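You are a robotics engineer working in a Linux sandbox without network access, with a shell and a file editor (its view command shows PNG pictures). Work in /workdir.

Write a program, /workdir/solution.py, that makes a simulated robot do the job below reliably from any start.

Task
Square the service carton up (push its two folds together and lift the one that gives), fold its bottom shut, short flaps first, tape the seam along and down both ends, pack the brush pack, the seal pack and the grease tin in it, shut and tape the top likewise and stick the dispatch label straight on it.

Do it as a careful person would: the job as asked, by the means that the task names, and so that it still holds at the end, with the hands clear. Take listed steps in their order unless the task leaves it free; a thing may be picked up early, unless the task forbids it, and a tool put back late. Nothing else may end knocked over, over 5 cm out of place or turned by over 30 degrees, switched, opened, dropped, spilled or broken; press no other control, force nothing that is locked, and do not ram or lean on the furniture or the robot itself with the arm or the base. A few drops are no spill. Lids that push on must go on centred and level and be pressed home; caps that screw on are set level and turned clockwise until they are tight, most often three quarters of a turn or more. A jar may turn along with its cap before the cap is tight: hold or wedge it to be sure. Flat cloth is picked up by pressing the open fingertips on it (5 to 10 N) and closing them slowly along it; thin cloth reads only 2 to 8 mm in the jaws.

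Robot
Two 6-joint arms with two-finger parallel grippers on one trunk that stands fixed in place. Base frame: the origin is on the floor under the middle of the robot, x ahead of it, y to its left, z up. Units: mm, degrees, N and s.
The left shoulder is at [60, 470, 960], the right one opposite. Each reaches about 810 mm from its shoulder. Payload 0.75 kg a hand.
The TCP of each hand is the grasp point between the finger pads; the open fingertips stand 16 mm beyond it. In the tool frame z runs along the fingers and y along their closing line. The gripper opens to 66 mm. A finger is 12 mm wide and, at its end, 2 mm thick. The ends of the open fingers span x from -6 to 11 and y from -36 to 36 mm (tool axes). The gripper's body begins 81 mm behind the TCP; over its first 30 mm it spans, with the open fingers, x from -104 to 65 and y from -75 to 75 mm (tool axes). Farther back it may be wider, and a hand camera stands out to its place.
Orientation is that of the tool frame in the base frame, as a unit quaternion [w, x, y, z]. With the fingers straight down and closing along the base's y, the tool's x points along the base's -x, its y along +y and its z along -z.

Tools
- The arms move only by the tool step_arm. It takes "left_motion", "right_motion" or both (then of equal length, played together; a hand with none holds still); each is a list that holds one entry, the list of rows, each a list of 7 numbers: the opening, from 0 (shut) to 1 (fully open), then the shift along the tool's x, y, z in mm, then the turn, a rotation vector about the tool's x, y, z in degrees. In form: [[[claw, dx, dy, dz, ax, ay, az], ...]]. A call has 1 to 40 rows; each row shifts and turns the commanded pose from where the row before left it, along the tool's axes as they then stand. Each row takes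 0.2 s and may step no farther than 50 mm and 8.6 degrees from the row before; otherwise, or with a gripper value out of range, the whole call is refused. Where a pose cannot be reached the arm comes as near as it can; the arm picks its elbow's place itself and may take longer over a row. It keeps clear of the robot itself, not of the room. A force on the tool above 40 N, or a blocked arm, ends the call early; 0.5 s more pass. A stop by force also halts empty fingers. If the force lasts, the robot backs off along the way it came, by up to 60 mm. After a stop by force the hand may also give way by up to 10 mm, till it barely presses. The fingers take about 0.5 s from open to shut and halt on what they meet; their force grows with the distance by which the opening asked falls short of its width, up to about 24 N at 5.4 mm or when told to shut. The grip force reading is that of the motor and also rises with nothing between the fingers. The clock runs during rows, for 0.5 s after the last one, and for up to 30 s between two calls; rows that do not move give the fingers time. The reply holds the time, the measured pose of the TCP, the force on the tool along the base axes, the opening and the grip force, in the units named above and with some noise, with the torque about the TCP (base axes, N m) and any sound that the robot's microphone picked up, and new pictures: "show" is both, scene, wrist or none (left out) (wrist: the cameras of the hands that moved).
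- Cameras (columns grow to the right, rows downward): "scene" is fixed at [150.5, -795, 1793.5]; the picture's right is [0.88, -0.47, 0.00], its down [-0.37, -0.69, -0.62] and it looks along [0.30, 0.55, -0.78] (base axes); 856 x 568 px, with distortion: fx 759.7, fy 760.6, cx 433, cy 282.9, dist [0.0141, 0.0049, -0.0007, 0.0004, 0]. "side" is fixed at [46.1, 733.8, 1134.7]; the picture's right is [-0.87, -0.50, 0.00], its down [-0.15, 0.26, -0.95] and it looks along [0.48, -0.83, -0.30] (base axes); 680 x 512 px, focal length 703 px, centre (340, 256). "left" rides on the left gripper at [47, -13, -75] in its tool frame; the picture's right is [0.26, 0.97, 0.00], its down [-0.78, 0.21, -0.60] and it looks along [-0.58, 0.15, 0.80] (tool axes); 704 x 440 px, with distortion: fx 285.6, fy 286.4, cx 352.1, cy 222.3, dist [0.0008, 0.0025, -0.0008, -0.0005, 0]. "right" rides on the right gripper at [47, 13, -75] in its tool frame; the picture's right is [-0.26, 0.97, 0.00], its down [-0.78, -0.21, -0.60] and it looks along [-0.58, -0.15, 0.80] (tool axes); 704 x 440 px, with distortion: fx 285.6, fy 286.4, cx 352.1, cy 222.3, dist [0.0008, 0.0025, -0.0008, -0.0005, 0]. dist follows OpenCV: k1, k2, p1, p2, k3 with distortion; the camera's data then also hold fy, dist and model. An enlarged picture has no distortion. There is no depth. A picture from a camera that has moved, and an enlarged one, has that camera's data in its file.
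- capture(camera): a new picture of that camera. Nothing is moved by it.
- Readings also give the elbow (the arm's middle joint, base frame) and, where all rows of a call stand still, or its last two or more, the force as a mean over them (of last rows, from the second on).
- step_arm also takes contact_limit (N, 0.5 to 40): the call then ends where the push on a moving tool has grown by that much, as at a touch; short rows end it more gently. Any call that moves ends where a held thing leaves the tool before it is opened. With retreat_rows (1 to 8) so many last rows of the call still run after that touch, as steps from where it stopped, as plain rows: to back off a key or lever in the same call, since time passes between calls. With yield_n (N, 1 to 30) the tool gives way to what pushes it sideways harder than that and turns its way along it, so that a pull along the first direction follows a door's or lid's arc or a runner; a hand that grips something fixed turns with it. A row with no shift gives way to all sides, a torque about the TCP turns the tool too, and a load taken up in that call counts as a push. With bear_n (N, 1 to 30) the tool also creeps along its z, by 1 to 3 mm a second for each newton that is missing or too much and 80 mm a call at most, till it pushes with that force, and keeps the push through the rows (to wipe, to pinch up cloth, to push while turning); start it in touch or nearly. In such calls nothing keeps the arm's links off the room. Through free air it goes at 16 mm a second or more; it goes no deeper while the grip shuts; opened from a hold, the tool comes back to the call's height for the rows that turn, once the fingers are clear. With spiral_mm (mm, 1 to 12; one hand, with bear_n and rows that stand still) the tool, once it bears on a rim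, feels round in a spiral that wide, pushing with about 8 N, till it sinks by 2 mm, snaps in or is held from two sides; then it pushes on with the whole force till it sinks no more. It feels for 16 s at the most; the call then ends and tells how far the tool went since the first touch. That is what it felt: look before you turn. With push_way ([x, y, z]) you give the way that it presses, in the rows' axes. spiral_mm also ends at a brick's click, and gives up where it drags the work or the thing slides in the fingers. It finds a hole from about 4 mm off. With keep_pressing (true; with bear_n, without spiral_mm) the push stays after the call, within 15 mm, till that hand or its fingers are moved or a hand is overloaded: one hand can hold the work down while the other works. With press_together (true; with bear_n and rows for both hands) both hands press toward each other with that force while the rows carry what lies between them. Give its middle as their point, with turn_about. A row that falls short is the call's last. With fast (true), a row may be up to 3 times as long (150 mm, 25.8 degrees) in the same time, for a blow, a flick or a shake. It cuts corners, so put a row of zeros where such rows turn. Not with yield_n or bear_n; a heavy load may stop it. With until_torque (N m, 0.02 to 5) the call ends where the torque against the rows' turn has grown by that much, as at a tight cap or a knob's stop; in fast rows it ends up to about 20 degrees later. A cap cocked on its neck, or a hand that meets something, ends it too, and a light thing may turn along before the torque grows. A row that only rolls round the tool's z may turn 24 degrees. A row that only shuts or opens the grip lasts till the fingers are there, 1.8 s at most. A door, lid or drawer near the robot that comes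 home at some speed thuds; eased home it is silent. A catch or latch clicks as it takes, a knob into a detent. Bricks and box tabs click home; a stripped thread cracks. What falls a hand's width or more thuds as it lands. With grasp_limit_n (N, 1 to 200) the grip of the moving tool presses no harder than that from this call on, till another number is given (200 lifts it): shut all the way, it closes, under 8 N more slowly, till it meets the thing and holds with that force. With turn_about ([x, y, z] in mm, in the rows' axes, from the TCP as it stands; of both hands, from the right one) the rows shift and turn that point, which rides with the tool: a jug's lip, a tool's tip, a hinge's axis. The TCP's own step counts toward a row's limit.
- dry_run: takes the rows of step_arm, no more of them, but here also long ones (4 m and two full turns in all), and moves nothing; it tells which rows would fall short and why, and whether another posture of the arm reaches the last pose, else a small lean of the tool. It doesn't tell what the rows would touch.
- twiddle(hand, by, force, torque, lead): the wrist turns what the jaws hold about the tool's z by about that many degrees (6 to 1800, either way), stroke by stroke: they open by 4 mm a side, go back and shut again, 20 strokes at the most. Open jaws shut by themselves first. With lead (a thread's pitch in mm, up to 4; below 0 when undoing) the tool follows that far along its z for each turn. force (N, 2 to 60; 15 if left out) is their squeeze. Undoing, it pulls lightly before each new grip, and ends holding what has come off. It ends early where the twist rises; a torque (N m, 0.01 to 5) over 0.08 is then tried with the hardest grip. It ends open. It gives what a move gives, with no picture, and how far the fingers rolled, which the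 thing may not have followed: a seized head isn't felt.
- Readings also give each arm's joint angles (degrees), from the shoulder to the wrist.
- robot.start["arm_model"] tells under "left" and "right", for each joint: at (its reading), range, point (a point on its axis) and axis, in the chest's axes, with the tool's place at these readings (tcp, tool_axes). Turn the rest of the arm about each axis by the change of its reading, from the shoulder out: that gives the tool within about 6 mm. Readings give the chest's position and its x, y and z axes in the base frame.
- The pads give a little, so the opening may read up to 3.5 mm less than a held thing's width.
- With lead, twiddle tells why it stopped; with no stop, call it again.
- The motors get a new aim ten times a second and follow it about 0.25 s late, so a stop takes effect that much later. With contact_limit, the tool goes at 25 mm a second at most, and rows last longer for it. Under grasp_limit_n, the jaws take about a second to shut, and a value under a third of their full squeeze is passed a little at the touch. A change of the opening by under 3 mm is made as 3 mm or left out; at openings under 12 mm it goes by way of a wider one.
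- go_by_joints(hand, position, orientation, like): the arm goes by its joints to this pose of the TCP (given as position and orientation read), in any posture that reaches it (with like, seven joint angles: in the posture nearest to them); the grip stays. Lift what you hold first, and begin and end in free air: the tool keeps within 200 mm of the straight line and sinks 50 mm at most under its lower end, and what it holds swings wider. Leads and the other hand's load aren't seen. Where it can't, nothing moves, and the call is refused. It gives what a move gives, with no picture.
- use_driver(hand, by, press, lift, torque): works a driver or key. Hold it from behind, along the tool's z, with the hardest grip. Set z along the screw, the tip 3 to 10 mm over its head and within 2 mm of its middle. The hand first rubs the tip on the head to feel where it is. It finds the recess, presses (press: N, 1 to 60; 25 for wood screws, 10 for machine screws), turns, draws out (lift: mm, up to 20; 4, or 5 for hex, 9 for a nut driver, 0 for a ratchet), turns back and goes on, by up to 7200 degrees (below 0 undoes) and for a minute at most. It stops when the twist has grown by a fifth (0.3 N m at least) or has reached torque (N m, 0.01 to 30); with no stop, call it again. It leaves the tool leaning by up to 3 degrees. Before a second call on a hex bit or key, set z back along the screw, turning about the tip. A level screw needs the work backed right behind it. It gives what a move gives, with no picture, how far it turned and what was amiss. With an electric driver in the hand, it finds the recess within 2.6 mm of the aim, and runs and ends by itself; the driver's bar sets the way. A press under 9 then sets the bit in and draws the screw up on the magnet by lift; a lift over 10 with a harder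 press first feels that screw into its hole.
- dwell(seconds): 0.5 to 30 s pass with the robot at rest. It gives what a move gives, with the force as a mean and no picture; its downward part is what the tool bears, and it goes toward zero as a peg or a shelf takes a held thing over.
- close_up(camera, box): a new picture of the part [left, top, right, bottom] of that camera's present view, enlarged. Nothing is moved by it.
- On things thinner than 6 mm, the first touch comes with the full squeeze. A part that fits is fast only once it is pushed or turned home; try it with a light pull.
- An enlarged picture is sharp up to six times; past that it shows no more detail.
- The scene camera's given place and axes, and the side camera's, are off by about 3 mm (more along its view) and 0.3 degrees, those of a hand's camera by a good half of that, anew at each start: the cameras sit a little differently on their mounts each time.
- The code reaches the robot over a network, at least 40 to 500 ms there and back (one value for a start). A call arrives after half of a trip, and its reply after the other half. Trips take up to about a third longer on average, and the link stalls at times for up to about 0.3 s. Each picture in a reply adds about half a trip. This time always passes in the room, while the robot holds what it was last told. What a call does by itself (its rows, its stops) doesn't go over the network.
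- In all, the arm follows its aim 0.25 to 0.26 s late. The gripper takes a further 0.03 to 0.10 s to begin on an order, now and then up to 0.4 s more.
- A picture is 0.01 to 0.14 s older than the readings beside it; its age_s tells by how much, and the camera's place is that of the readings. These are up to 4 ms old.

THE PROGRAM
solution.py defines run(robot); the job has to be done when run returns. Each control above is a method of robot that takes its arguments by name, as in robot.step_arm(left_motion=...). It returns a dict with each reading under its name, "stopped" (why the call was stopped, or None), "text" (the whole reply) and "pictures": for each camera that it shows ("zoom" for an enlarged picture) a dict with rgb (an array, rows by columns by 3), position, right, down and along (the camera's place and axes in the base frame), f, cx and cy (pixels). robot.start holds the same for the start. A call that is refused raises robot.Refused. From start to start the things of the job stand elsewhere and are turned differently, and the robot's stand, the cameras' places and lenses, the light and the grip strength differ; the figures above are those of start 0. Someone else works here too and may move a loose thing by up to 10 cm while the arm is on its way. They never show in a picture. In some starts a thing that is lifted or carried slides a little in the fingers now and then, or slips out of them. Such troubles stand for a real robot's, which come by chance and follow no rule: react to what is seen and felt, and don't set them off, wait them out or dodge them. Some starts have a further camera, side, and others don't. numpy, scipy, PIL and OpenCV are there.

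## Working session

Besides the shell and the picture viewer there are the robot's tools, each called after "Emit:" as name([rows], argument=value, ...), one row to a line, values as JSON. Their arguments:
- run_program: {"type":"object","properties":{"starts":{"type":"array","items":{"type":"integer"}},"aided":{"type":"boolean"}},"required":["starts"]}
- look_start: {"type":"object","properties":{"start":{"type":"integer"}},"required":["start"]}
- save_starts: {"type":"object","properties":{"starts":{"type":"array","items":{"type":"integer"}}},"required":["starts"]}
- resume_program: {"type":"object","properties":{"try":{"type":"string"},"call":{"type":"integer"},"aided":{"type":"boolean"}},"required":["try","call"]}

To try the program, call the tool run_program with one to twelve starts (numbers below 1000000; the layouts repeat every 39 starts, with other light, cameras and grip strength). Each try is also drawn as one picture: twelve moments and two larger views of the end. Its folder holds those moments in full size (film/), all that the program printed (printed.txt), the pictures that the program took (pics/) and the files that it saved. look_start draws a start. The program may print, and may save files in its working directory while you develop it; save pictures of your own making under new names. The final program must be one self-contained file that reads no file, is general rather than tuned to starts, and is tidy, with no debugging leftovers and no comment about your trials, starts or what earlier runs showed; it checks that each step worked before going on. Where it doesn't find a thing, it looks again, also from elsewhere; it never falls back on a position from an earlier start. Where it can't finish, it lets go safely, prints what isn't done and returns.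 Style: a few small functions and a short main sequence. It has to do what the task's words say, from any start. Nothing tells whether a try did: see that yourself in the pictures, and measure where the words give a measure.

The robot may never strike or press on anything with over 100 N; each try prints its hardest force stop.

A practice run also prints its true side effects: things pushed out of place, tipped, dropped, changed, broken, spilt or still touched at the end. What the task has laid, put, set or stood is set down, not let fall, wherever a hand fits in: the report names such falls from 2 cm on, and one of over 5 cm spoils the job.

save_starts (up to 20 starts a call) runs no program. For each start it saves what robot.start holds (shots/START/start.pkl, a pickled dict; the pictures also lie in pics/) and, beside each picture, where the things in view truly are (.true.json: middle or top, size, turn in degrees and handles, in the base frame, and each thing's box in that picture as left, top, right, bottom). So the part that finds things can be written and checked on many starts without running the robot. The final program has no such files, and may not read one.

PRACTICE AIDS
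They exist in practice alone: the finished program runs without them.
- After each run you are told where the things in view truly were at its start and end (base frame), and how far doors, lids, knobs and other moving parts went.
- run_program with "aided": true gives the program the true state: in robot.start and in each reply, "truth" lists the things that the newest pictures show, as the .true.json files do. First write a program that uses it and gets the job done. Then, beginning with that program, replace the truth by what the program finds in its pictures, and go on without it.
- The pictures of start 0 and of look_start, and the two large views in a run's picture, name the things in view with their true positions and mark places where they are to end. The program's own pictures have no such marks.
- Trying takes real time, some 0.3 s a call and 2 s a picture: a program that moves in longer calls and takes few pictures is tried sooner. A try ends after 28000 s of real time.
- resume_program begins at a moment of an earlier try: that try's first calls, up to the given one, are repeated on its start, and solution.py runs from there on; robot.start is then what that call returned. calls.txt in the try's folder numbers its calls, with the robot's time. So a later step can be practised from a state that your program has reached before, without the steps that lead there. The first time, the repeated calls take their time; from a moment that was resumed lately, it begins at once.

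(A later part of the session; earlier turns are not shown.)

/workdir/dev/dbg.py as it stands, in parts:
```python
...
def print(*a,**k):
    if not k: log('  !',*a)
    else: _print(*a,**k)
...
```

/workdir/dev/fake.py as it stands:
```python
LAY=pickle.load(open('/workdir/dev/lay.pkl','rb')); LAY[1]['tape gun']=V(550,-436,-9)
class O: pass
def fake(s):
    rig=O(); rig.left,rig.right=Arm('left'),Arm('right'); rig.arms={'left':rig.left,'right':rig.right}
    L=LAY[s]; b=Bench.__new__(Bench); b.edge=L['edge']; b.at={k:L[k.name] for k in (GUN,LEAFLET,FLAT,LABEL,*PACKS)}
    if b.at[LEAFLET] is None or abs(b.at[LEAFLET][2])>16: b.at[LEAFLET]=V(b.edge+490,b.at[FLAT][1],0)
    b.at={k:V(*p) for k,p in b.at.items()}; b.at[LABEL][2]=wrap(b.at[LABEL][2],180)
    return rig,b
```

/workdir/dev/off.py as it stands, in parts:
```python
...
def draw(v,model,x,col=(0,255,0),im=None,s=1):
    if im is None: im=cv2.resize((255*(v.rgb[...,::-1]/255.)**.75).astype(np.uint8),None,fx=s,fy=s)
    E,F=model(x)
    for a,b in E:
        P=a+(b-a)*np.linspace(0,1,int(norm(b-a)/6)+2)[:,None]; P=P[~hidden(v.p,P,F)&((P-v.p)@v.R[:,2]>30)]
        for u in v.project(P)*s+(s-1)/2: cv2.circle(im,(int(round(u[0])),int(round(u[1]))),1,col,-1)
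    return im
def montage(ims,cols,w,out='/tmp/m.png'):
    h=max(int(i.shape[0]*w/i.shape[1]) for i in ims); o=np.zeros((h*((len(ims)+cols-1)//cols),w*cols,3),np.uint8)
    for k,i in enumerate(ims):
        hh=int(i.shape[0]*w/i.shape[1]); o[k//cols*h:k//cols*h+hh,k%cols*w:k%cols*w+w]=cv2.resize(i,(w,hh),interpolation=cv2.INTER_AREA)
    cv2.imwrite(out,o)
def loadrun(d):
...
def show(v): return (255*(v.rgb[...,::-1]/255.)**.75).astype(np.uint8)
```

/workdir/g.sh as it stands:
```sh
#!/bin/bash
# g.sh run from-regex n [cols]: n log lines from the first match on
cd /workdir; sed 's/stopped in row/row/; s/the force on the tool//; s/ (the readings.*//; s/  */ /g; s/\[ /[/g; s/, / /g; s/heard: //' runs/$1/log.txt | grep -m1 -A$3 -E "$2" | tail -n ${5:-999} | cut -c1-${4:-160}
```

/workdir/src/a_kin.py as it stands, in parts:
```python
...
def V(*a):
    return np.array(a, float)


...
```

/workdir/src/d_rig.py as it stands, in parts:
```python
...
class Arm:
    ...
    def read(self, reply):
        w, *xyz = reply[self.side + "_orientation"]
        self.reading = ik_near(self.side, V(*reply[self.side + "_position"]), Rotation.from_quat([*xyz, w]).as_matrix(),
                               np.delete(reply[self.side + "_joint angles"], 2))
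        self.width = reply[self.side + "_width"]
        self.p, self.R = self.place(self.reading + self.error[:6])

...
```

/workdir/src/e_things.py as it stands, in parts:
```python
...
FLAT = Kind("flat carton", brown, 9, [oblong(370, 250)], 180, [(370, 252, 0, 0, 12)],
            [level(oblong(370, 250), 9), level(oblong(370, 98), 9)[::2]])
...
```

```bash
cd /workdir; cat src/b_cam.py; sed -n 1,127p src/e_things.py
```

```text
# ---------------------------------------------------------------- cameras

class View:
    """A picture with its camera; q holds the joint readings if it rides on a hand."""

    def __init__(self, name, pic, q=None):
        self.name, self.q, self.rgb = name, q, np.ascontiguousarray(pic["rgb"])
        self.K = np.array([[pic["f"], 0, pic["cx"]], [0, pic.get("fy", pic["f"]), pic["cy"]], [0, 0, 1]])
        self.dist = V(*pic.get("dist", [0] * 5))
        self.given = V(*pic["position"]), np.stack([pic["right"], pic["down"], pic["along"]], 1)
        self.p, self.R = self.given
        self.log = np.log(cv2.GaussianBlur(np.float32(self.rgb), (0, 0), .7) + 12)

    def correct(self, errors):
        """errors[name]: turn (3) and shift (3) of the camera on its mount, then the arm's errors."""
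        (p, R), e = self.given, errors[self.name]
        p, R = p + R @ e[3:6], R @ rot(e[:3])
        self.p, self.R = (p, R) if self.q is None else shifted(self.name, self.q, e[6:], p, R)
        self.wood = errors.get(self.name + " wood")
        return self

    def project(self, P):
        d = (P - self.p) @ self.R
        z = np.maximum(d[..., 2], 1)
        x, y = np.clip(d[..., 0] / z, -3, 3), np.clip(d[..., 1] / z, -3, 3)
        k1, k2, p1, p2, k3 = self.dist
        r = np.minimum(x * x + y * y, 2.5)
        s = 1 + r * (k1 + r * (k2 + r * k3))
        x, y = x * s + 2 * p1 * x * y + p2 * (r + 2 * x * x), y * s + p1 * (r + 2 * y * y) + 2 * p2 * x * y
        return np.stack([x * self.K[0, 0] + self.K[0, 2], y * self.K[1, 1] + self.K[1, 2]], -1)

    def rays(self, uv):
        """Directions of pixels in the camera's own axes."""
        n = cv2.undistortPoints(np.float64(uv).reshape(-1, 1, 2), self.K, self.dist).reshape(-1, 2)
        return np.c_[n, np.ones(len(n))]

    def on_plane(self, uv, z):
        d = self.rays(uv) @ self.R.T
        return self.p + d * (z - self.p[2]) / d[:, 2:]


def match_features(views):
    """Rows (view i, view j, ray in i, ray in j) of points that two views share."""
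    sift, found, rows = cv2.SIFT_create(1200, contrastThreshold=.02), [], []
    for v in views:
        grey = cv2.cvtColor(v.rgb, cv2.COLOR_RGB2GRAY)
        lit = cv2.blur(grey, (9, 9)) > .33 * np.percentile(grey, 85)
        points, d = sift.detectAndCompute(grey, lit.astype(np.uint8))
        found.append((v.rays([k.pt for k in points]), np.sqrt(d / d.sum(1, keepdims=True))))
    for i, j in itertools.combinations(range(len(views)), 2):
        pairs = cv2.BFMatcher().knnMatch(found[i][1], found[j][1], 2)
        m = np.array([(a.queryIdx, a.trainIdx) for a, b in pairs if a.distance < .72 * b.distance])
        if len(m) < 15 or norm(views[i].p - views[j].p) < 40:
            continue
        a, b = found[i][0][m[:, 0]], found[j][0][m[:, 1]]
        good = cv2.findEssentialMat(a[:, :2], b[:, :2], np.eye(3), cv2.RANSAC, .999, .003)[1]
        good = np.flatnonzero(good) if good is not None else []
        if len(good) >= 15:
            rows += [(i, j, *a[k], *b[k]) for k in good[::len(good) // 30 + 1]]
    return np.array(rows)


def calibrate(views):
    """Joint offsets and camera mount errors that make the rays to shared points meet."""
    m = match_features(views)
    if len(m) < 300:
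        raise Failed("the cameras see too little to calibrate the arms")
    i, j = m[:, :2].T.astype(int)
    hand = [.12] * 3 + [1.2] * 3 + [1, .7, .7, 2.5, 2.5, 2.5] + [5, 2, 2]
    spread = V(*hand, *hand, *[.25] * 3, 2.5, 2.5, 5)

    def errors(x):
        return dict(zip(("left", "right", "scene"), np.split(x * spread, [15, 30])))

    def residual(x, scale):
        e = errors(x)
        p, R = map(np.array, zip(*[(v.correct(e).p, v.R) for v in views]))
        a, b = np.einsum("nij,nj->ni", R[i], m[:, 2:5]), np.einsum("nij,nj->ni", R[j], m[:, 5:])
        na, nb = np.cross(p[i] - p[j], a), np.cross(p[i] - p[j], b)
        r = 286 * (na * b).sum(1) / np.sqrt((na * na + nb * nb).sum(1)) / scale
        return np.r_[np.sign(r) * np.sqrt(np.log1p(r * r)) * .7, x]

    x = np.zeros(len(spread))
    for scale in (8, 2, .6):
        x = least_squares(residual, x, args=(scale,), max_nfev=15).x
    return errors(x)


# ---------------------------------------------------------------- finding the things

def top_view(views, z, likeness, centre, half):
    """How like the wanted colour each point of a level square is (4 mm a pixel), and the points."""
    steps = np.arange(-half, half, 4.)
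    P = V(*centre[:2], z) + steps[:, None, None] * X + steps[:, None] * Y
    seen = []
    for v in views:
        c = colours(v, P) - v.wood
        usable = (c.max(2) > -.95) & ((P - v.p) @ v.R[:, 2] > 30)
        seen.append(np.where(usable, likeness(c[..., 0] - c[..., 1], c[..., 1] - c[..., 2], c.max(2)), np.nan))
    count = np.isfinite(seen).sum(0)
    return np.float32(np.nansum(seen, 0) / (count + .3)), P


def ramp(value, low, high):
    return np.clip((value - low) / (high - low), 0, 1)


def oblong(length, width, x=0, y=0):
    return V(x, y, 0) + sheet(V(-length, -width, 0) / 2, length * X, width * Y)


def ring(radius, x=0, y=0):
    return V(x, y, 0) + radius * np.array([az(a) for a in np.linspace(0, 360, int(radius * .6), False)])


def level(polygon, z):
    return np.stack([polygon, np.roll(polygon, -1, 0)], 1) + z * Z


def solid(polygon, low, high):
    sides = [sheet(a, b - a, (high - low) * Z) for a, b in level(polygon, low)]
    return np.array(sides + [polygon + high * Z])


def placed(points, pose):
    """Points of a thing, with the thing at (x, y, bearing) on the table."""
    return points @ rot(Z * pose[2]).T + V(pose[0], pose[1], TABLE)


class Kind:
    """How a thing looks from above: patches of its colour at a height, its edges, and the room that it takes."""

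    def __init__(self, name, likeness, height, patches, period, blocks, edges=None):
        self.name, self.likeness, self.height, self.patches = name, likeness, height, patches
        self.period, self.blocks = period, blocks
        self.faces = np.concatenate([solid(oblong(*b[:4]), 0, b[4]) for b in blocks]) if edges is None else np.zeros((0, 4, 3))
        self.edges = outlined(self.faces)[0] if edges is None else np.concatenate(edges)

    def model(self, pose):
        return placed(self.edges, pose), placed(self.faces, pose)

    def find(self, views, low, high):
        """The thing's (x, y, bearing) if it shows with its middle between two corners, else None."""
        low, high = V(*low), V(*high)
        like, P = top_view(views, TABLE + self.height, self.likeness, (low + high) / 2, max(high - low) / 2 + 240)
        allowed = ((P[..., :2] > low) & (P[..., :2] < high)).all(2)
        r, best = int(np.abs(np.concatenate(self.patches)).max() * 1.42 / 4) + 6, (0,)
        for angle in np.arange(-self.period / 2, self.period / 2, 4):
            inside = np.zeros((2 * r + 1, 2 * r + 1), np.float32)
            for patch in self.patches:
                cv2.fillPoly(inside, [np.int32(placed(patch, (0, 0, angle))[:, 1::-1] * 4 + 16 * r)], 1, shift=4)
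            around = cv2.dilate(inside, np.ones((9, 9))) - inside
            score = cv2.filter2D(like, -1, inside / inside.sum() - around / around.sum(), borderType=cv2.BORDER_CONSTANT) * allowed
            best = max(best, (score.max(), *P.reshape(-1, 3)[score.argmax(), :2], angle))
        if best[0] < .25:
            return None
        pose = fit_edges(views, self.model, best[1:], (4, 4, 3), reach=16)[0]
        return V(*pose[:2], wrap(pose[2], self.period))


def red(warm, yellow, bright):
    return ramp(warm, .3, .6)


def green(warm, yellow, bright):
    return ramp(-warm, .25, .5)


def lemon(warm, yellow, bright):
    return ramp(yellow, .25, .5) * ramp(-warm, -.2, -.1)


def brown(warm, yellow, bright):
    return ramp(warm + .3 * yellow, .04, .1) * ramp(-warm, -.3, -.2) * ramp(-yellow, -.35, -.25)


def white(warm, yellow, bright):
    return ramp(-yellow, .12, .25) * ramp(bright, .2, .45) * ramp(-warm, -.1, 0)


def pale(warm, yellow, bright):
    return ramp(-yellow, .12, .22) * ramp(bright, -.5, -.3) * ramp(-warm, -.1, 0)


BRUSH = Kind("brush pack", red, 27, [oblong(80, 45)], 180, [(80, 45, 0, 0, 30)])
SEAL = Kind("seal pack", green, 24, [oblong(70, 52)], 180, [(70, 52, 0, 0, 26)])
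TIN = Kind("grease tin", lemon, 30, [ring(25)], 1, [(46, 46, 0, 0, 34)], [level(ring(25), 34)])
LABEL = Kind("dispatch label", white, 75, [oblong(114, 76)], 180, [(118, 120, 26, 0, 75), (114, 76, 0, 0, 75)],
             [level(oblong(114, 76), 75)])
STUCK = Kind("label", white, 108, [oblong(114, 76)], 180, [], [level(oblong(114, 76), 108)])
GUN = Kind("tape gun", red, 48, [oblong(130, 24, -88, -17.5), ring(37, 35.5, 7.5)], 360,
           [(130, 24, -88, -17.5, 46), (104, 104, 35.5, 7.5, 58), (80, 60, 114, -33, 56)],
           [level(ring(55, 35.5, 7.5), 53), level(ring(38, 35.5, 7.5), 53), level(oblong(130, 22, -88, -17.5), 42)])
FLAT = Kind("flat carton", brown, 9, [oblong(370, 250)], 180, [(370, 252, 0, 0, 12)],
            [level(oblong(370, 250), 9), level(oblong(370, 98), 9)[::2]])
LEAFLET = Kind("leaflet", pale, 2, [oblong(90, 420)], 90, [(160, 420, 35, 0, 20), (130, 420, 50, 0, 265)],
               [level(oblong(90, 420), 2)[3:]])
PACKS = SEAL, BRUSH, TIN


def wood_tone(views):
    """Colour of the bare table top in these views, all of one camera."""
    P = V(320, -700, TABLE) + np.arange(0, 380, 6)[:, None, None] * X + np.arange(0, 1030, 6)[:, None] * Y
    c = np.concatenate([colours(v, P).reshape(-1, 3) for v in views])
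    c = c[c[:, 0] - c[:, 2] > .25]
    return np.median(c[c[:, 1] > np.median(c[:, 1])], 0)


def table_corner(views):
    """x of the table's near edge and y of its left end."""
    like, P = top_view(views, TABLE, lambda warm, yellow, bright: ramp(warm + yellow, -.3, -.15), (560, 120), 400)
    edge = np.argmax(np.median(like[:, :110], 1) > .5)
    return P[edge, 0, 0], P[0, np.flatnonzero(np.median(like[edge:edge + 90], 0) > .5)[-1], 1]
```

```bash
cd /workdir; cat > dev/t_sight.py <<'E'
exec(open('/workdir/dev/off.py').read())
import sys
ims=[]
for r,k in [a.split(':') for a in sys.argv[1:]]:
    vs,seen,err=loadrun(glob.glob(f'runs/{r}')[0])
    s=[v for v in vs if 'sight' in v.tag]
    for v in s[2*int(k):2*int(k)+2]: ims.append(show(v)); print(v.tag,v.n,v.rgb.shape)
montage(ims,2,640)
E
python3 dev/t_sight.py 095_start0:5 095_start17:1 095_start19:3
```

```text
sight:1464 466 (440, 704, 3)
sight:1464 467 (569, 856, 3)
sight:1464 368 (440, 704, 3)
sight:1464 369 (569, 856, 3)
sight:1464 764 (440, 704, 3)
sight:1464 765 (569, 856, 3)
```

View /tmp/m.png

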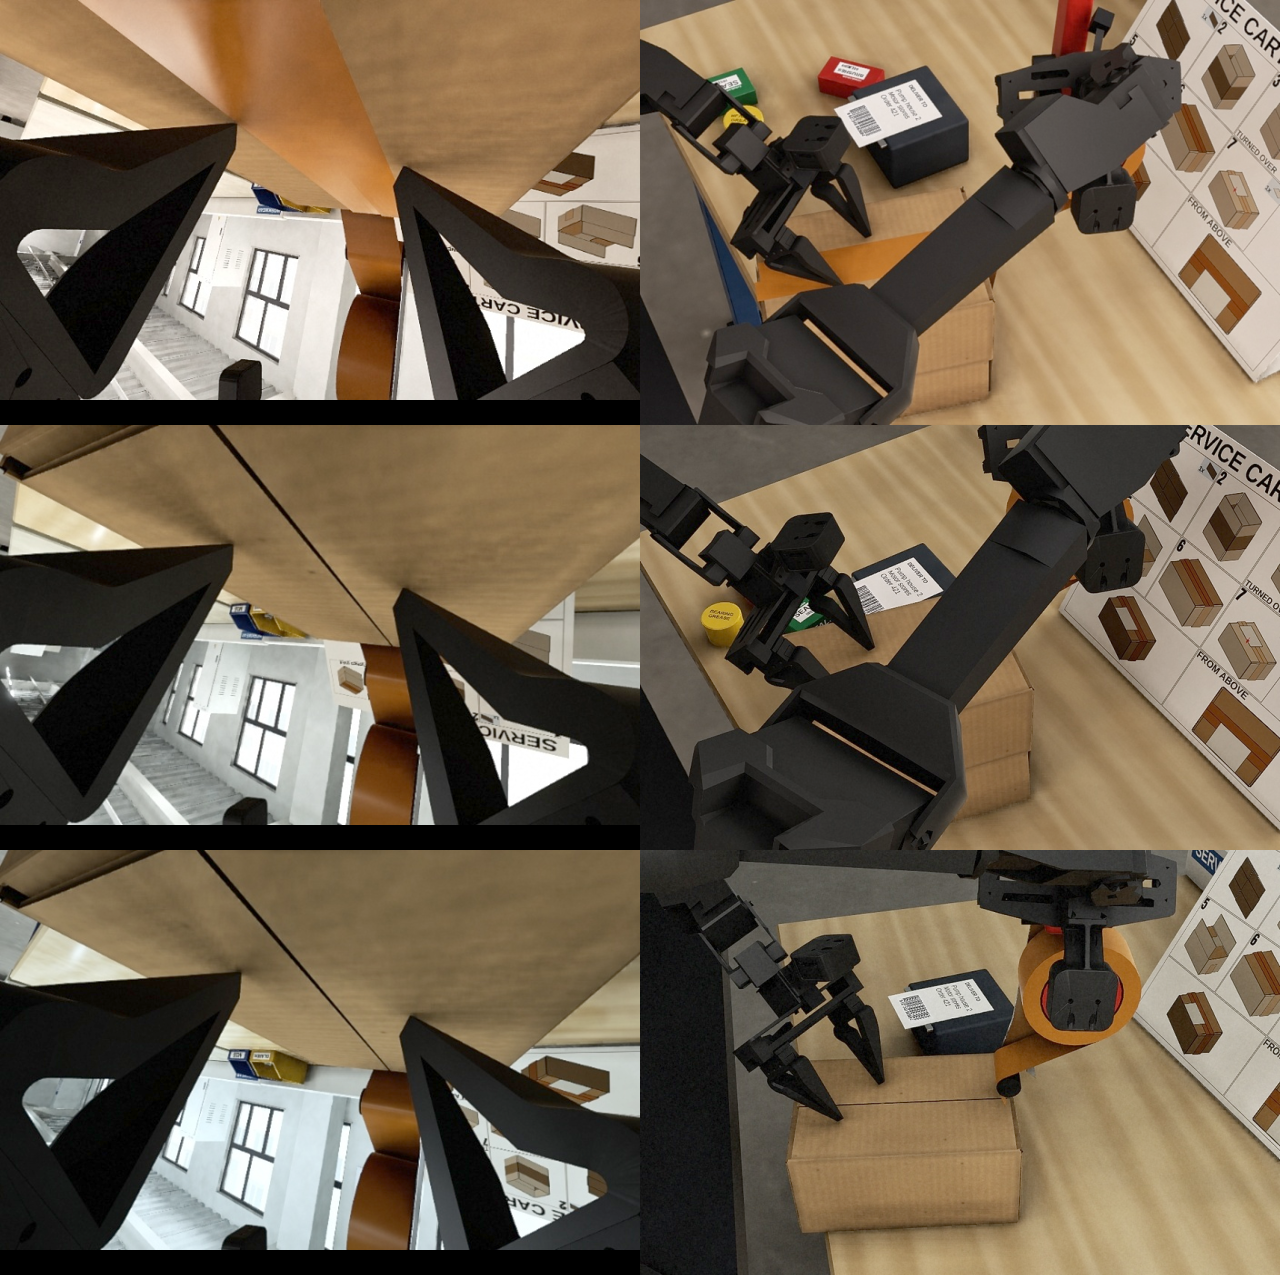

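```bash
cd /workdir; cat dev/t_flap.py; grep -E "===|> search|^  !|lay_tape" runs/095_start17/log.txt | sed 's/  */ /g; s/\[ /[/g; s/c\[.*t[0-9]* W/W/; s/> search //' | cut -c1-150 | sed -n '1,60p'
```

```text
exec(open('/workdir/dev/off.py').read())
def truebox(T):
    c=(V(*T['carton']['centre'])+T['back wall']['centre'])/2
    return V(c[0],c[1],wrap(T['carton']['yaw']-165,180)+165)
def groups(run):
    vs,seen,err=loadrun(run); G=[]
    for i,v in enumerate(vs):
        if v.name=='scene' and v.tag.startswith('look_at_box'):
            g=[v]; j=i-1
            while vs[j].name!='scene': g.append(vs[j]); j-=1
            T=v.seen
            if 'back wall' not in T: continue
            up='bottom' if T['carton']['centre'][2]>830 else 'top'
            if abs(T['carton']['tilt']-90)>8: continue
            P=truebox(T); B=Box(P,ON_FLAPS if up=='bottom' else ON_BOTTOM); f={}
            for w in('left','right','front','back'):
                t=T[f'{w} {up} flap']; d=V(*t['centre'])-B.at()
                f[('near' if d@B.u>0 else 'far') if w in('left','right') else ('left' if d@B.l>0 else 'right')]=t['now']
            if len(f)==4: G.append((g,B,V(*[f[k] for k in FLAPS]),v.n))
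    return G
if __name__=='__main__':
    R=[]
    for run in sys.argv[2:]:
        for g,B,f,n in groups(run):
            x,share=fit_edges(g,Box(B.pose,B.height,90,f).model,[*B.pose,88,*f],(6,6,2,4 if B.height==ON_FLAPS else .3,3,3,3,3)); x[4:]=f
            for i in range(4):
                if i%2==0 and min(f[1],f[3])>30: continue
                for APART,BASE in((4,.14),(6,.14),(6,.2)):
                    R.append((APART,BASE,run[-2:],n,i,f,len(g),*B.flap_angle(g,x,i)))
    pickle.dump(R,open(sys.argv[1],'wb'))
=== survey done call=60 t=146
 ! a move was stopped: stopped in row 16 (right hand): the force on the tool passed its limit at 40 N (the readings are from after the stop) (hand on 
 [332. -117. -91. 90.] share 0.89 true [329. -113.5 90. ] W85 B0,0,1,0 T1,0,.,0 
=== square done call=229 t=677
 ! a move was stopped: stopped in row 5 (right hand): the force on the tool passed its limit at 43 N (the readings are from after the stop); the comma
 [403. -117. 168. 80. -3. -3. -2. -1.] share 0.81 true [402. -115.5 169. ] W79 B0,0,1,-1 T.,-1,1,-9 
=== stand done call=254 t=760
 [420. -112. 164. 87. -0. -8. 72. -0.] share 0.78 true [420.5 -109.5 164. ] W. B.,.,.,. T.,.,.,. 
 [408. -107. 165. 88. 74. -8. 72. -0.] share 0.80 true [407.5 -104.5 166. ] W. B.,.,.,. T.,.,.,. 
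=== shorts done call=289 t=932
 [407. -99. 166. 89. 83. 55. 82. -7.] share 0.69 true [405.5 -105.5 167. ] W87 B89,85,53,-2 T.,-1,0,-6 
 [407. -108. 166. 91. 91. 48. 84. 53.] share 0.76 true [407. -106.5 166. ] W90 B87,87,52,53 T.,-1,1,-7 
=== longs done call=329 t=1089
#391 lay_tape:1521 L[416 -34 979] e[-2 -2 -7] F[-1 1 -5] w66.1 W90 B90,90,90,90 T.,-1,2,.
 > lay_tape True |r|rrr|rr|rr|r|rsnap (138s)
 [407. -102. 167. 90. 92. 72. 87. 62.] share 0.70 true [408. -103.5 166. ] W90 B90,90,90,90 T.,-1,2,-8 
 ! the tape gun is not in the hand; trying again
 [400. -87. 167. 90. 90. 72. 87. 62.] share 0.69 true [400.5 -88.5 166. ] W90 B90,90,90,90 T.,-1,1,-9 
#507 lay_tape:1521 L[411 -17 980] e[0 0 -7] F[-1 0 -4] w66.1 W90 B90,90,90,90 T.,-1,1,.
 > lay_tape True |r|rr|rr|rr|r|r|snap (146s)
 [399. -87. 168. 89. 91. 72. 96. 63.] share 0.68 true [400.5 -88.5 166. ] W90 B90,90,90,90 T.,-1,1,-9 
#586 lay_tape:1521 L[416 -16 980] e[3 1 -7] F[-1 0 -6] w66.1 
 > lay_tape False |r|rrr|rr|rr|snap (147s)
 [404. -89. 168. 90. 91. 99. 90. 69.] share 0.69 true [405.5 -91. 166. ] W90 B90,90,90,90 T.,-1,1,-8 
#665 lay_tape:1521 L[419 -17 978] e[2 3 -8] F[-1 1 -5] w66.1 
 > lay_tape True |r|rrr|rr|rr|r|r|rsnap (142s)
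 [405. -90. 168. 90. 92. 72. 87. 63.] share 0.71 true [405.5 -91.5 166. ] W90 B90,90,90,90 T.,-1,1,-8 
 ! the tape does not take all along the seam; trying again
 [405. -89. 168. 89. 93. 73. 90. 62.] share 0.69 true [405.5 -91.5 166. ] W90 B90,90,90,90 T.,-1,1,-8 
#755 lay_tape:1521 L[421 -17 979] e[4 3 -8] F[-2 1 -5] w66.1 
 > lay_tape True |r|rr|r|rr|rr|r|r|snap (144s)
 [406. -90. 168. 89. 87. 92. 87. 81.] share 0.66 true [405.5 -91.5 166. ] W90 B90,90,90,90 T.,-1,1,-8 
=== tape done call=774 t=2335
 [375. -159. 169. 90. -2. -2. -1. -8.] share 0.90 true [372.5 -158.5 169. ] W90 B90,.,90,90 T1,0,0,-8 
=== flip done call=813 t=2473
 [375. -162. 169. 90. -2. -28. -0. -32.] share 0.95 true [372.5 -163.5 169. ] W90 B90,.,90,90 T1,0,-25,-30 
=== spread done call=836 t=2557
 [370. -163. 169. 90. 3. -28. -5. -31.] share 0.92 true [372.5 -163.5 169. ] W. B.,.,.,. T.,.,.,. 
=== brush done call=891 t=2701
 [375. -163. 169. 90. -1. -28. -1. -32.] share 0.93 true [372.5 -163.5 169. ] W. B.,.,.,. T.,.,.,. 
=== seal done call=946 t=2848
 [381. -172. 167. 90. -1. -28. -1. -32.] share 0.92 true [379. -172. 167.] W. B.,.,.,. T.,.,.,. 
=== tin done call=999 t=2983
 [409. -176. 169. 90. -3. -28. 73. -32.] share 0.92 true [405. -175.5 169. ] W. B.,.,.,. T.,.,.,. 
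 [404. -174. 169. 90. 79. -27. 70. -31.] share 0.93 true [402.5 -174.5 168. ] W. B.,.,.,. T.,.,.,. 
=== shorts2 done call=1028 t=3136
 [403. -169. 169. 90. 84. 53. 83. -34.] share 0.92 true [401.5 -173. 168. ] W90 B90,.,90,90 T87,87,52,-29 
 [405. -57. 176. 90. 92. 52. 86. 48.] share 0.82 true [403. -60. 177.] W90 B90,.,90,90 T87,87,51,-38 
=== longs2 done call=1070 t=3306
 [418. -43. 169. 89. 90. 52. 83. 57.] share 0.81 true [419. -46.5 169. ] W90 B90,.,90,90 T87,87,52,-75 
 ! a move was stopped: stopped in row 3 (right hand): the force on the tool passed its limit at 44 N (the readings are from after the stop); the comma
 ! a move was stopped: stopped in row 14 (right hand): the force on the tool passed its limit at 40 N (the readings are from after the stop); the comm
 [410. -41. 168. 90. 91. 84. 88. 85.] share 0.80 true [411. -46. 167.] W90 B.,.,90,. T87,141,48,-75 
 ! a move was stopped: stopped in row 5 (left hand): the force on the tool passed its limit at 40 N (the readings are from after the stop); the comman
 [378. -140. 168. 90. 90. 66. 87. 75.] share 0.82 true [378.5 -145. 167. ] W90 B90,.,90,. T87,142,48,. 
```

```bash
cd /workdir; ./g.sh 095_start17 "=== shorts2 done" 26 150; ./g.sh 095_start17 "STOP" 0 200;  grep -B6 -m2 "STOP row\|STOP stopped in row [0-9]* (right hand): the force" runs/095_start17/log.txt | sed 's/stopped in row/row/; s/the force on the tool//; s/ (the readings.*//; s/  */ /g; s/\[ /[/g; s/, / /g; s/heard: //' | cut -c1-170
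```

```text
=== shorts2 done call=1028 t=3136
#1030 crease_long:1356 L[364 -55 1035] e[3 3 -15] F[-9 8 -1] w39.9 c[418 -99 792] y-12 t90 W90 B90,.,90,90 T83,73,-25,-29
#1031 crease_long:1356 L[361 -59 940] e[0 -1 0] F[2 0 2] w39.9 
#1034 crease_long:1359 R[397 -218 901] e[2 -3 0] F[0 1 3] w65.7 c[418 -99 792] y-12 t90 W90 B90,90,.,90 T83,73,-25,-29
#1035 crease_long:1360 R[393 -212 829] e[-3 2 -6] F[2 2 5] w65.7 c[418 -99 792] y-11 t90 W90 B90,90,90,90 T112,100,-25,-29
#1036 crease_long:1361 L[364 -58 926] e[2 0 4] F[-2 1 2] w39.9 c[418 -99 792] y-11 t90 W90 B90,90,90,90 T112,101,-25,-29
#1037 arc:1353 L[347 -140 910] e[2 0 -4] F[-6 8 8] w39.9 c[418 -100 792] y-11 t90 W90 B90,90,90,90 T113,101,42,-29
#1038 crease_long:1364 R[396 -212 989] e[0 2 -2] F[0 0 -5] w40.3 c[418 -100 792] y-11 t90 W90 B90,.,90,90 T86,86,43,-29
#1039 arc:1353 L[341 -163 858] e[1 1 -10] F[-4 7 8] w40.3 c[418 -98 792] y-12 t90 W90 B90,90,90,90 T90,90,87,-29
#1041 crease_long:1367 L[348 -141 948] e[4 2 -3] F[-1 2 -5] w39.9 c[417 -98 792] y-12 t90 W90 B90,.,90,90 T87,87,52,-29
 > search [403. -169. 169. 90. 84. 53. 83. -34.] share 0.92 true [401.5 -173. 168. ] c[417 -98 792] y-12 t90 W90 B90,.,90,90 T87,87,52,-29 
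#1055 crease_long:1356 R[383 -282 935] e[2 -1 1] F[1 1 3] w39.9 c[417 -98 792] y-12 t90 W90 B90,90,.,90 T87,87,52,-29
#1056 crease_long:1361 R[382 -281 921] e[1 0 5] F[1 -4 10] w39.9 c[419 -94 792] y-12 t90 W90 B90,90,.,90 T87,87,52,-33
#1057 arc:1353 R[400 -195 906] e[1 -4 -8] F[-6 -6 9] w39.9 c[407 8 792] y-3 t90 W90 B90,90,.,90 T87,87,52,-50
#1058 arc:1353 R[402 -168 859] e[-2 -1 -9] F[-6 -4 9] w39.9 c[391 15 831] y3 t105 W90 B90,90,.,90 T87,87,52,-69
#1060 crease_long:1367 R[399 -187 949] e[0 0 -2] F[-1 1 -7] w39.9 c[407 17 792] y-3 t90 W90 B90,90,.,90 T87,87,51,-38
 > search [405. -57. 176. 90. 92. 52. 86. 48.] share 0.82 true [403. -60. 177.] c[407 17 792] y-3 t90 W90 B90,.,90,90 T87,87,51,-38 
=== longs2 done call=1070 t=3306
 > site_score 1 
 > site_score 16 
 > choose_site [380. -145. 169.] score 16 
 > site_score 16 
#1072 carry:1553 L[574 23 1085] e[0 0 -3] F[8 -11 0] w66.1 c[407 17 792] y-3 t90 W90 B.,90,90,90 T87,87,51,-38
#1074 carry:1553 L[362 70 1060] e[0 5 10] F[7 -5 -1] w66.1 c[407 17 792] y-3 t90 W90 B90,.,90,. T87,87,51,-38
#1075 carry:1553 L[360 63 865] e[-2 -3 3] F[-4 2 3] w66.1 c[407 17 792] y-3 t90 W90 B90,90,90,90 T87,87,51,.
#1078 carry:1553 R[340 -172 1040] e[-7 1 -10] F[0 1 3] w66.1 c[407 17 792] y-3 t90 W90 B90,90,90,90 T87,87,51,-38
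#1079 carry:1553 R[355 -173 868] e[7 0 6] F[-5 -4 8] w66.1 c[423 41 793] y-6 t90 W90 B90,.,90,90 T87,87,51,-83
#96 slide:1169 R[448 -210 771] e[2 -1 22] F[0 0 0] w66.1 STOP row 4 (right hand): changed by as much as was asked; the 
#88 set_down:1026 L[380 269 806] e[2 1 4] F[2 -2 2] w44.1 b[376 270 790]y90t1 s[403 181 753]y15t0 g[303 224 757]y-46t0 
#89 set_down:1027 L[376 267 772] e[-2 -1 0] F[0 1 4] w44.1 b[372 268 756]y90t1 s[403 181 753]y15t0 g[303 224 757]y-46t0 
#91 set_down:1029 L[377 265 1049] e[0 -2 -1] F[0 1 -5] w66.1 W. B.,.,.,. T.,.,.,.
#93 slide:1168 R[450 -211 1045] e[4 -2 -5] F[-9 -6 -6] w66.1 W2 B0,0,0,0 T0,0,0,0
#94 slide:1168 R[444 -206 804] e[-2 2 1] F[2 1 3] w66.1 
#95 slide:1169 R[448 -210 777] e[1 -1 0] F[2 2 3] w66.1 
#96 slide:1169 R[448 -210 771] e[2 -1 22] F[0 0 0] w66.1 STOP row 4 (right hand): changed by as much as was asked; the 
--
#98 slide:1171 R[368 -211 772] e[1 -3 0] F[9 5 7] w66.1 
#99 slide:1173 R[365 -210 808] e[-1 -1 -4] F[-1 -1 -5] w66.1 
 > Bench.locate flat carton [370.6 -198.6 -77.2] true [440. -200. -90.] (15s)
 > squaring_plan [370.6 -198.6 -77.2] -> [350.6 -198.6 -82.2] (-25 33 0 -1 22 False) 
#113 slide:1168 R[376 -209 805] e[2 -1 2] F[2 1 3] w66.1 
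#114 slide:1169 R[375 -207 776] e[0 1 -1] F[2 1 2] w66.1 
#115 slide:1169 R[374 -208 772] e[0 0 23] F[-1 0 3] w65.7 STOP row 4 (right hand): changed by as much as was asked; the 
```

```bash
cd /workdir; F='s/stopped in row/row/; s/the force on the tool//; s/ (the readings.*//; s/  */ /g; s/\[ /[/g; s/, / /g; s/heard: //'; grep -B4 -A1 -m2 "passed its limit at" runs/095_start17/log.txt | sed "$F" | cut -c1-190 | head -24; echo; ./g.sh 095_start6 "=== tape done" 34 175
```

```text
#172 slide:1169 R[351 -212 772] e[2 -1 23] F[-1 -1 0] w65.7 STOP row 3 (right hand): changed by as much as was asked; the 
#173 slide:1170 R[350 -213 772] e[1 -1 0] F[5 2 10] w66.1 
#174 slide:1171 R[346 -197 772] e[0 -4 1] F[-6 -12 21] w65.0 
#175 slide:1173 R[345 -192 808] e[-1 0 -4] F[0 -1 -4] w66.1 
#182 view_from_abov:713 R[345 -200 1005] e[-2 -10 -45] F[1 2 2] w66.1 STOP row 16 (right hand): passed its limit at 40 N (the readin 
 ! a move was stopped: row 16 (right hand): passed its limit at 40 N
#184 back_off:1745 R[345 -200 1019] e[-1 0 -3] F[-3 -3 -3] w66.1 

=== tape done call=381 t=1285
 > choose_site [350. -190. 169.] score -1 
#382 carry:1553 L[469 -103 1128] e[3 4 2] F[0 -2 3] w65.9 c[380 -131 866] y162 t90 W90 B90,90,90,90 T1,.,2,.
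#384 carry:1553 L[374 -83 1037] e[3 2 -13] F[0 -2 2] w65.9 c[380 -131 866] y162 t90 W90 B90,90,90,90 T.,0,2,.
#385 carry:1553 L[365 -90 936] e[-5 -5 1] F[-2 0 3] w65.9 
#386 carry:1553 L[374 -83 934] e[4 2 0] F[-2 0 2] w65.9 
#390 carry:1553 R[296 -313 937] e[2 -1 3] F[2 -1 4] w65.9 c[380 -131 866] y162 t90 W90 B90,90,90,90 T.,.,2,-1
#391 both:1549 L[364 -109 909] e[2 0 5] F[-3 32 4] w65.9 R[304 -288 903] e[2 0 -1] F[-10 -24 5] w65.9 c[380 -134 866] y162 t90 W90 B90,90,90,90 T.,0,1,0
#392 both:1549 L[393 -74 968] e[-33 -35 62] F[-5 5 0] w65.9 R[384 -264 984] e[-26 -37 78] F[6 -3 -3] w65.6 STOP row 15 (right hand): passed its limit at 44 N (the readin c[377
 ! a move was stopped: row 15 (right hand): passed its limit at 44 N
#394 back_off:1745 R[380 -276 995] e[-3 0 3] F[7 1 -4] w65.9 c[327 -130 899] y-175 t90 W90 B90,90,90,90 T.,.,1,0
#395 let_go:1754 R[379 -277 1049] e[-1 0 -1] F[0 0 -6] w65.9 c[310 -135 866] y177 t90 W90 B90,90,90,90 T1,.,1,.
#397 back_off:1745 L[398 -63 973] e[1 0 -6] F[10 -9 -4] w65.9 
#398 let_go:1754 L[398 -62 1050] e[1 1 0] F[0 0 -5] w65.9 c[310 -135 866] y177 t90 W90 B90,90,90,90 T1,.,.,0
 > search [313. -212. 178. 88. 87. 90. 90. 82.] share 0.60 true [306.5 -212. 177. ] c[310 -135 866] y177 t90 W90 B90,90,90,90 T1,1,1,. 
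 > choose_site [350. -190. 169.] score -1 
#411 carry:1553 L[401 -98 1071] e[5 0 -12] F[6 -10 0] w65.9 c[310 -135 866] y177 t90 W90 B90,90,90,90 T1,.,1,.
#413 carry:1553 L[268 -88 1056] e[0 3 5] F[5 -9 -2] w65.9 c[310 -135 866] y177 t90 W90 B90,90,90,90 T1,1,1,.
#414 carry:1553 L[266 -93 939] e[-2 -2 5] F[0 -1 4] w65.9 
#415 carry:1553 L[270 -91 934] e[3 0 0] F[-1 -1 3] w65.9 
#419 carry:1553 R[258 -327 936] e[-1 3 1] F[2 -2 4] w65.9 c[310 -135 866] y177 t90 W90 B90,90,90,90 T.,1,1,0
#420 both:1549 L[266 -117 909] e[-1 -1 4] F[-4 33 5] w65.9 R[262 -307 904] e[3 -2 0] F[2 -26 1] w65.9 c[311 -138 866] y178 t90 W90 B90,90,90,90 T.,1,1,0
#421 both:1549 L[426 -45 962] e[-1 -6 31] F[-6 20 12] w64.0 R[424 -238 950] e[14 -10 19] F[-6 -28 20] w65.0 c[381 -65 932] y-52 t92 W90 B90,90,90,90 T.,1,-1,0
#422 both:1549 L[426 -45 958] e[0 -6 57] F[4 -3 -1] w65.9 R[425 -238 947] e[16 -10 46] F[-1 0 -1] w65.9 STOP row 3 (right hand): passed its limit at 42 N (the reading c[378 -6
 ! a move was stopped: row 3 (right hand): passed its limit at 42 N
#424 back_off:1745 R[424 -250 952] e[-1 0 -3] F[8 2 -7] w65.9 c[250 -158 905] y-127 t90 W90 B90,90,90,90 T.,1,.,1
#425 let_go:1754 R[424 -251 1051] e[0 -1 0] F[-1 0 -4] w65.9 c[245 -169 905] y-128 t90 W90 B90,90,90,90 T1,.,.,1
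#427 back_off:1745 L[428 -33 958] e[0 1 -7] F[10 -7 -4] w65.9 c[245 -169 905] y-128 t90 W90 B90,90,90,90 T.,1,.,1
 > search [319. -114. 180. 89. 88. 99. 91. 78.] share 0.38 true [306. -215.5 232. ] c[245 -169 905] y-128 t90 W90 B90,90,90,90 T.,1,-1,1 
 > search [317. -113. 179. 91. 85. 81. 88. 58.] share 0.40 true [306. -215.5 232. ] c[245 -169 905] y-128 t90 W90 B90,90,90,90 T.,1,-1,1 (9s)
EXC Failed('the carton is not to be seen upright') [('stages' 1930) ('f' 1939) ('attempt' 1768) ('look_at_box' 905)]
```

```bash
cd /workdir; F='s/stopped in row/row/; s/the force on the tool//; s/  */ /g; s/\[ /[/g; s/, / /g; s/heard: //'; grep -m1 '^  ! a move' runs/095_start17/log.txt | cut -c130-330;  grep '^  ! a move' runs/095_start6/log.txt | cut -c130-330; ./g.sh 095_start17 "=== square done" 12 200; grep -E "^(left|right|.*label|.*feeder)" runs/095_start6/log.txt | head -3; sed -n 1p runs/095_start6/log.txt; grep -E "squaring_plan|locate flat" runs/095_start17/log.txt | cut -c1-120
```

```text
er the stop) (hand on the other arm); the commanded pose is now the measured one; trying again
er the stop); the commanded pose is now the measured one; trying again
r the stop); the commanded pose is now the measured one; trying again
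=== square done call=229 t=677
 > choose_site [400. -130. 169.] score 27 
#230 stand_up:1286 L[309 -27 1050] e[0 0 0] F[-10 14 -7] w66.1 c[329 -107 742] y-90 t0 W85 B0,0,1,0 T1,0,.,0
#232 stand_up:1286 L[128 723 1044] e[0 0 -14] F[2 6 5] w66.1 c[329 -107 742] y-90 t0 W. B.,.,.,. T.,.,.,.
#234 stand_up:1288 R[185 -121 1036] e[-1 -4 -14] F[-1 0 4] w39.9 c[329 -107 742] y-90 t0 W85 B0,0,1,0 T1,0,.,0
#235 stand_up:1288 R[187 -116 891] e[2 1 3] F[-2 2 3] w39.9 
#236 stand_up:1289 R[230 -117 907] e[0 0 -3] F[-2 0 -5] w39.9 c[360 -104 742] y-93 t0 W81 B0,0,1,2 T1,0,.,0
#239 stand_up:1293 R[377 -194 1005] e[-1 8 18] F[-3 7 31] w2.7 c[427 -48 866] y169 t90 W79 B0,0,1,0 T1,0,.,-7
#240 stand_up:1295 R[379 -195 1003] e[2 7 31] F[0 0 6] w2.7 STOP row 5 (right hand): passed its limit at 43 N (the reading c[431 -42 867] y169 t91 W79 B0,0,1,-4 T1,-1,.,-14
 ! a move was stopped: row 5 (right hand): passed its limit at 43 N
#242 back_off:1745 R[371 -194 1016] e[-2 1 -6] F[1 0 -4] w17.5 c[430 -44 866] y169 t90 W79 B0,0,1,-1 T1,-1,.,-9
 > search [403. -117. 168. 80. -3. -3. -2. -1.] share 0.81 true [402. -115.5 169. ] c[430 -44 866] y169 t90 W79 B0,0,1,-1 T.,-1,1,-9 
=== stand done call=254 t=760
208.0 348.0 tape [ 388. -656.   12.] leafl[ 693. -350.   -0.] flat [ 417. -366.   79.] dispa[443. -51.  -0.] seal [ 295. -101.  -11.] brush[393. 145.  69.] greas[295.  79.   0.]
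  > Bench.locate flat carton [ 444.1 -198.5  -89.9] true [ 440. -200.  -90.] (23s)
  > squaring_plan [ 444.1 -198.5  -89.9] -> [ 364.1 -198.5  -89.9] (-25, 33, 0, 1, 22, True) (23s)
  > Bench.locate flat carton [ 370.6 -198.6  -77.2] true [ 440. -200.  -90.] (15s)
  > squaring_plan [ 370.6 -198.6  -77.2] -> [ 350.6 -198.6  -82.2] (-25, 33, 0, -1, 22, False) 
  > Bench.locate flat carton [ 355.  -199.2  -77.5] true [ 440. -200.  -90.] (15s)
  > squaring_plan [ 355.  -199.2  -77.5] -> [ 355.  -199.2  -82.5] (-25, 33, 0, -1, 22, False) 
  > Bench.locate flat carton [ 355.8 -200.2  -77.2] true [ 440. -200.  -90.] (15s)
  > squaring_plan [ 355.8 -200.2  -77.2] -> [ 335.8 -200.2  -95.2] (-25, 33, 0, 1, 33, True) 
  > Bench.locate flat carton [ 344.9 -202.3  -78. ] true [ 440. -200.  -90.] (14s)
  > squaring_plan [ 344.9 -202.3  -78. ] -> [ 344.9 -182.3  -95. ] (-25, 33, 0, 1, 33, True) 
  > Bench.locate flat carton [ 349.1 -183.8  -84.1] true [ 440. -200.  -90.] 
  > squaring_plan [ 349.1 -183.8  -84.1] -> [ 349.1 -183.8  -84.1] (-25, 33, 0, -1, 33, False) 
```

```bash
cd /workdir; for d in runs/09[125]_*; do echo "$(basename $d) $(grep -E 'squaring_plan' $d/log.txt | sed 's/.*squaring_plan //; s/(.*//; s/\.[0-9]*//g; s/  */ /g; s/\[ /[/g; s/ \]/]/g; s/ -> />/' | head -4 | tr '\n' ';')"; done | cut -c1-170; cat d.sh; cat dev/dry.py | head -70
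```

```text
091_start0 [493 -147 89]>[413 -127 89] ;[417 -129 -90]>[417 -129 -90] ;
091_start11 [490 -205 89]>[430 -185 89] ;[434 -188 89]>[434 -188 89] ;
091_start17 [444 -199 -89]>[384 -179 -89] ;[388 -182 89]>[388 -182 89] ;
091_start21 [393 -272 85]>[393 -272 85] ;[394 -272 85]>[394 -272 85] ;
091_start3 [497 -236 -79]>[437 -216 -79] ;[442 -217 -76]>[442 -217 -76] ;
091_start4 [486 -250 -89]>[406 -230 -89] ;[410 -234 -89]>[410 -234 -89] ;
092_start0 [495 -147 -89]>[415 -127 -89] ;[417 -128 89]>[417 -128 89] ;
092_start11 [490 -206 89]>[410 -186 89] ;[415 -190 89]>[415 -190 89] ;
092_start13 [428 -329 -74]>[428 -329 -74] ;[429 -330 -74]>[429 -330 -74] ;
092_start17 [444 -199 -89]>[364 -179 -89] ;[369 -180 -90]>[369 -180 -90] ;
092_start19 [437 -322 -70]>[377 -282 -82] ;[439 -322 -70]>[379 -282 -82] ;[381 -282 -81]>[381 -282 -81] ;
092_start21 [394 -272 85]>[394 -272 85] ;[394 -273 84]>[394 -273 84] ;
092_start3 [498 -235 -78]>[458 -215 -81] ;[461 -218 -81]>[461 -218 -81] ;
092_start33 [439 -301 89]>[359 -281 89] ;[363 -282 89]>[363 -282 89] ;
092_start5 [490 -206 -63]>[430 -206 -82] ;[433 -209 -80]>[433 -209 -80] ;
092_start6 [416 -370 79]>[356 -330 85] ;[415 -369 78]>[335 -329 84] ;[415 -370 78]>[335 -330 84] ;[342 -330 83]>[342 -330 83] ;
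092_start7 [451 -273 82]>[411 -233 98] ;[409 -233 -84]>[409 -233 -84] ;
092_start9 [472 -302 -62]>[472 -302 -62] ;[473 -302 -62]>[473 -302 -62] ;[469 -300 -62]>[469 -300 -62] ;[468 -296 -62]>[468 -296 -62] ;
095_start0 [493 -147 89]>[413 -147 89] ;[414 -148 89]>[414 -148 89] ;
095_start17 [444 -198 -89]>[364 -198 -89] ;[370 -198 -77]>[350 -198 -82] ;[355 -199 -77]>[355 -199 -82] ;[355 -200 -77]>[335 -200 -95] ;
095_start19 [438 -321 -69]>[338 -301 -94] ;[340 -302 -87]>[340 -302 -87] ;
095_start33 [439 -303 89]>[359 -303 89] ;[357 -300 89]>[357 -300 89] ;
095_start5 [490 -207 -63]>[410 -227 -82] ;[407 -226 -82]>[407 -226 -82] ;[365 -30 -83]>[365 -30 -83] ;[389 -47 -12]>[389 -47 -69] ;
095_start6 [416 -367 79]>[336 -347 85] ;[342 -347 -84]>[342 -347 -95] ;[339 -352 89]>[339 -352 89] ;
#!/bin/bash
# d.sh starts..: offline dry pipeline on two cores; prints only lines with remarks
cd /workdir; echo "$@" | tr ' ' '\n' | xargs -P2 -n3 python3 dev/dry.py 2>&1 | sort -n | sed -E 's/ (stand|flip)\((1[0-9]|2[0-9])\)//g; s/ [0-9]+s$//' | cut -c1-230 | awk 'NF>1{print} NF==1{o=o" "$1} END{print "ok"o}'
# offline ideal pipeline: python3 dev/dry.py 0 1 2 ...
import sys
exec(open('/workdir/dev/off.py').read()); exec(open('/workdir/dev/fake.py').read())
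class Dry(Rig):
    def __init__(s):
        s.heard=''; s.arms={k:Arm(k) for k in SHOULDER}; s.left,s.right=s.arms['left'],s.arms['right']; s.reply={'text':''}; s.rec=[]; s.want=0
        for a in s.arms.values():
            a.reading=PARK.copy(); a.p,a.R=a.place(PARK); a.anchor(); a.width=66
            def row(p,R,push,a=a,f=a.row):
                q0=a.q; r=f(p,R,push); fr=[x for x in traceback.extract_stack() if x.name not in SKIP][-1]
                s.rec.append((a.side,a.q.copy(),a.opening,np.abs(a.q-q0).max(),fr.name,s.arms[OTHER[a.side]].q.copy())); return r
            a.row=row
    def call(s,name,**k):
        if name=='go_by_joints': s.arms[k['hand']].q=np.delete(k['like'],2)
        for a in s.arms.values(): a.reading=a.q.copy(); a.p,a.R=a.place(a.q)
        s.heard+='rip'
        return None
    def move(s,*a,**k):
        if k.get('contact_limit',99)<12:
            for h in SHOULDER:
                if h in k: A=s.arms[h]; k[h]=(A.p+unit(k[h][0]-A.p)*(14 if k['contact_limit']==10 else 10),k[h][1])
            Rig.move(s,*a,**k); return 'touch'
        return Rig.move(s,*a,**k)
    def grip(s,arm,width,force=200): arm.opening=width; arm.width=width or s.want
    def view(s,arm): return None
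    def overview(s,*a): return None
import traceback
SKIP={'row','move','go','trace','follow','swing','rise','hover','park','roll','touch','<listcomp>','both','arc'}
def locate(b,rig,k,*arms):
    for a in arms: view_from_above(rig,a,V(*b.at[k][:2],TABLE+k.height))
    rig.want=22 if k is GUN else k.blocks[0][1]; return b.at[k]
Pass.sight=lambda s:None; Bench.locate=locate; Bench.confirm=lambda *a:None
def look_at_box(rig,b,*arms):
    for a in arms: rig.rise(a)
    for a in arms:
        for side in ((0,) if len(arms)>1 else (-75,0)): view_from_above(rig,a,b.box.at(0,0,-20),side)
    rig.park(rig.right); b.box.shear=90; return b.box
def look_at_tube(rig,b):
    for a in rig.arms.values(): rig.rise(a)
    for a in rig.arms.values(): view_from_above(rig,a,V(*b.tube[:2],TABLE+100))
    rig.park(rig.right); rig.want=4; return True
_pi=put_in; IN=set()
def put_in(rig,b,k): _pi(rig,b,k); IN.add(k)
Box.shows=lambda s,k:k in IN
STUCK.find=lambda *a:V(0,0,B.box.heading)
def attempt(rig,b,step,*a): return step(rig,b,*a)
NAMES='square stand shorts longs tape flip spread brush seal tin shorts2 longs2 tape2 label'.split()
def dry(s,only=None):
    global B
    _,b=fake(s); b.end=LAY[s].get('end',440); b.tube=b.box=b.gun_home=None; B=b; rig=Dry(); IN.clear(); o=f'{s}:'; t=time.time()
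    for n,j in zip(NAMES,JOB):
        try: attempt(rig,b,*j[1:])
        except Failed as e: o+=f' {n} FAIL {e} {[f.name for f in traceback.extract_tb(e.__traceback__) if f.name not in SKIP][2:]}'; break
        R,rig.rec=rig.rec,[]; w=[]
        if R:
            sl=min(R,key=lambda r:slack(r[1])); st=max(R,key=lambda r:r[3]); j5=min(R,key=lambda r:abs(r[1][4]))
            G=[(b.gap(hand_points(*fk(r[0],r[1]),r[2]),[k for k in(GUN,LEAFLET,LABEL) if not(k is GUN and r[4] in('take_gun','set_down')) and not(k is LABEL and r[4]=='take_label')]),r) for r in R[::2]]; g=min(G,key=lambda x:x[0])
            if slack(sl[1])<1: w.append(f'slack{slack(sl[1]):.0f}{sl[0][0]}{sl[4]}J{np.argmin(np.minimum(sl[1]-LOW-V(0,0,20,0,0,0),HIGH-sl[1]))+1}')
            if st[3]>22: w.append(f'step{st[3]:.0f}{st[0][0]}{st[4]}')
            if abs(j5[1][4])<4: w.append(f'j5={j5[1][4]:.0f}{j5[0][0]}{j5[4]}')
            if g[0]<2: w.append(f'gap{g[0]:.0f}{g[1][0][0]}{g[1][4]}')
        if n in('stand','flip'): w.append(f'{site_score(rig,b,b.box):.0f}')
        if w: o+=f' {n}('+' '.join(w)+')'
        if n==only: break
    return o+f' {time.time()-t:.0f}s'
if __name__=='__main__':
    for s in sys.argv[1:]: print(dry(int(s)),flush=True)
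```

```bash
cd /workdir; cat > /tmp/a.py <<'E'
exec(open('/workdir/dev/off.py').read())
vs,seen,err=loadrun('runs/095_start17')
s=[v for v in vs if 99<v.n<112]
print([(v.name,v.n) for v in s])
x=V(370.6,-198.6,-77.2)
montage([draw(v,FLAT.model,x) for v in s[:3]],3,520)
E
python3 /tmp/a.py
```

```text
[('scene', 100), ('left', 104), ('right', 108)]
```

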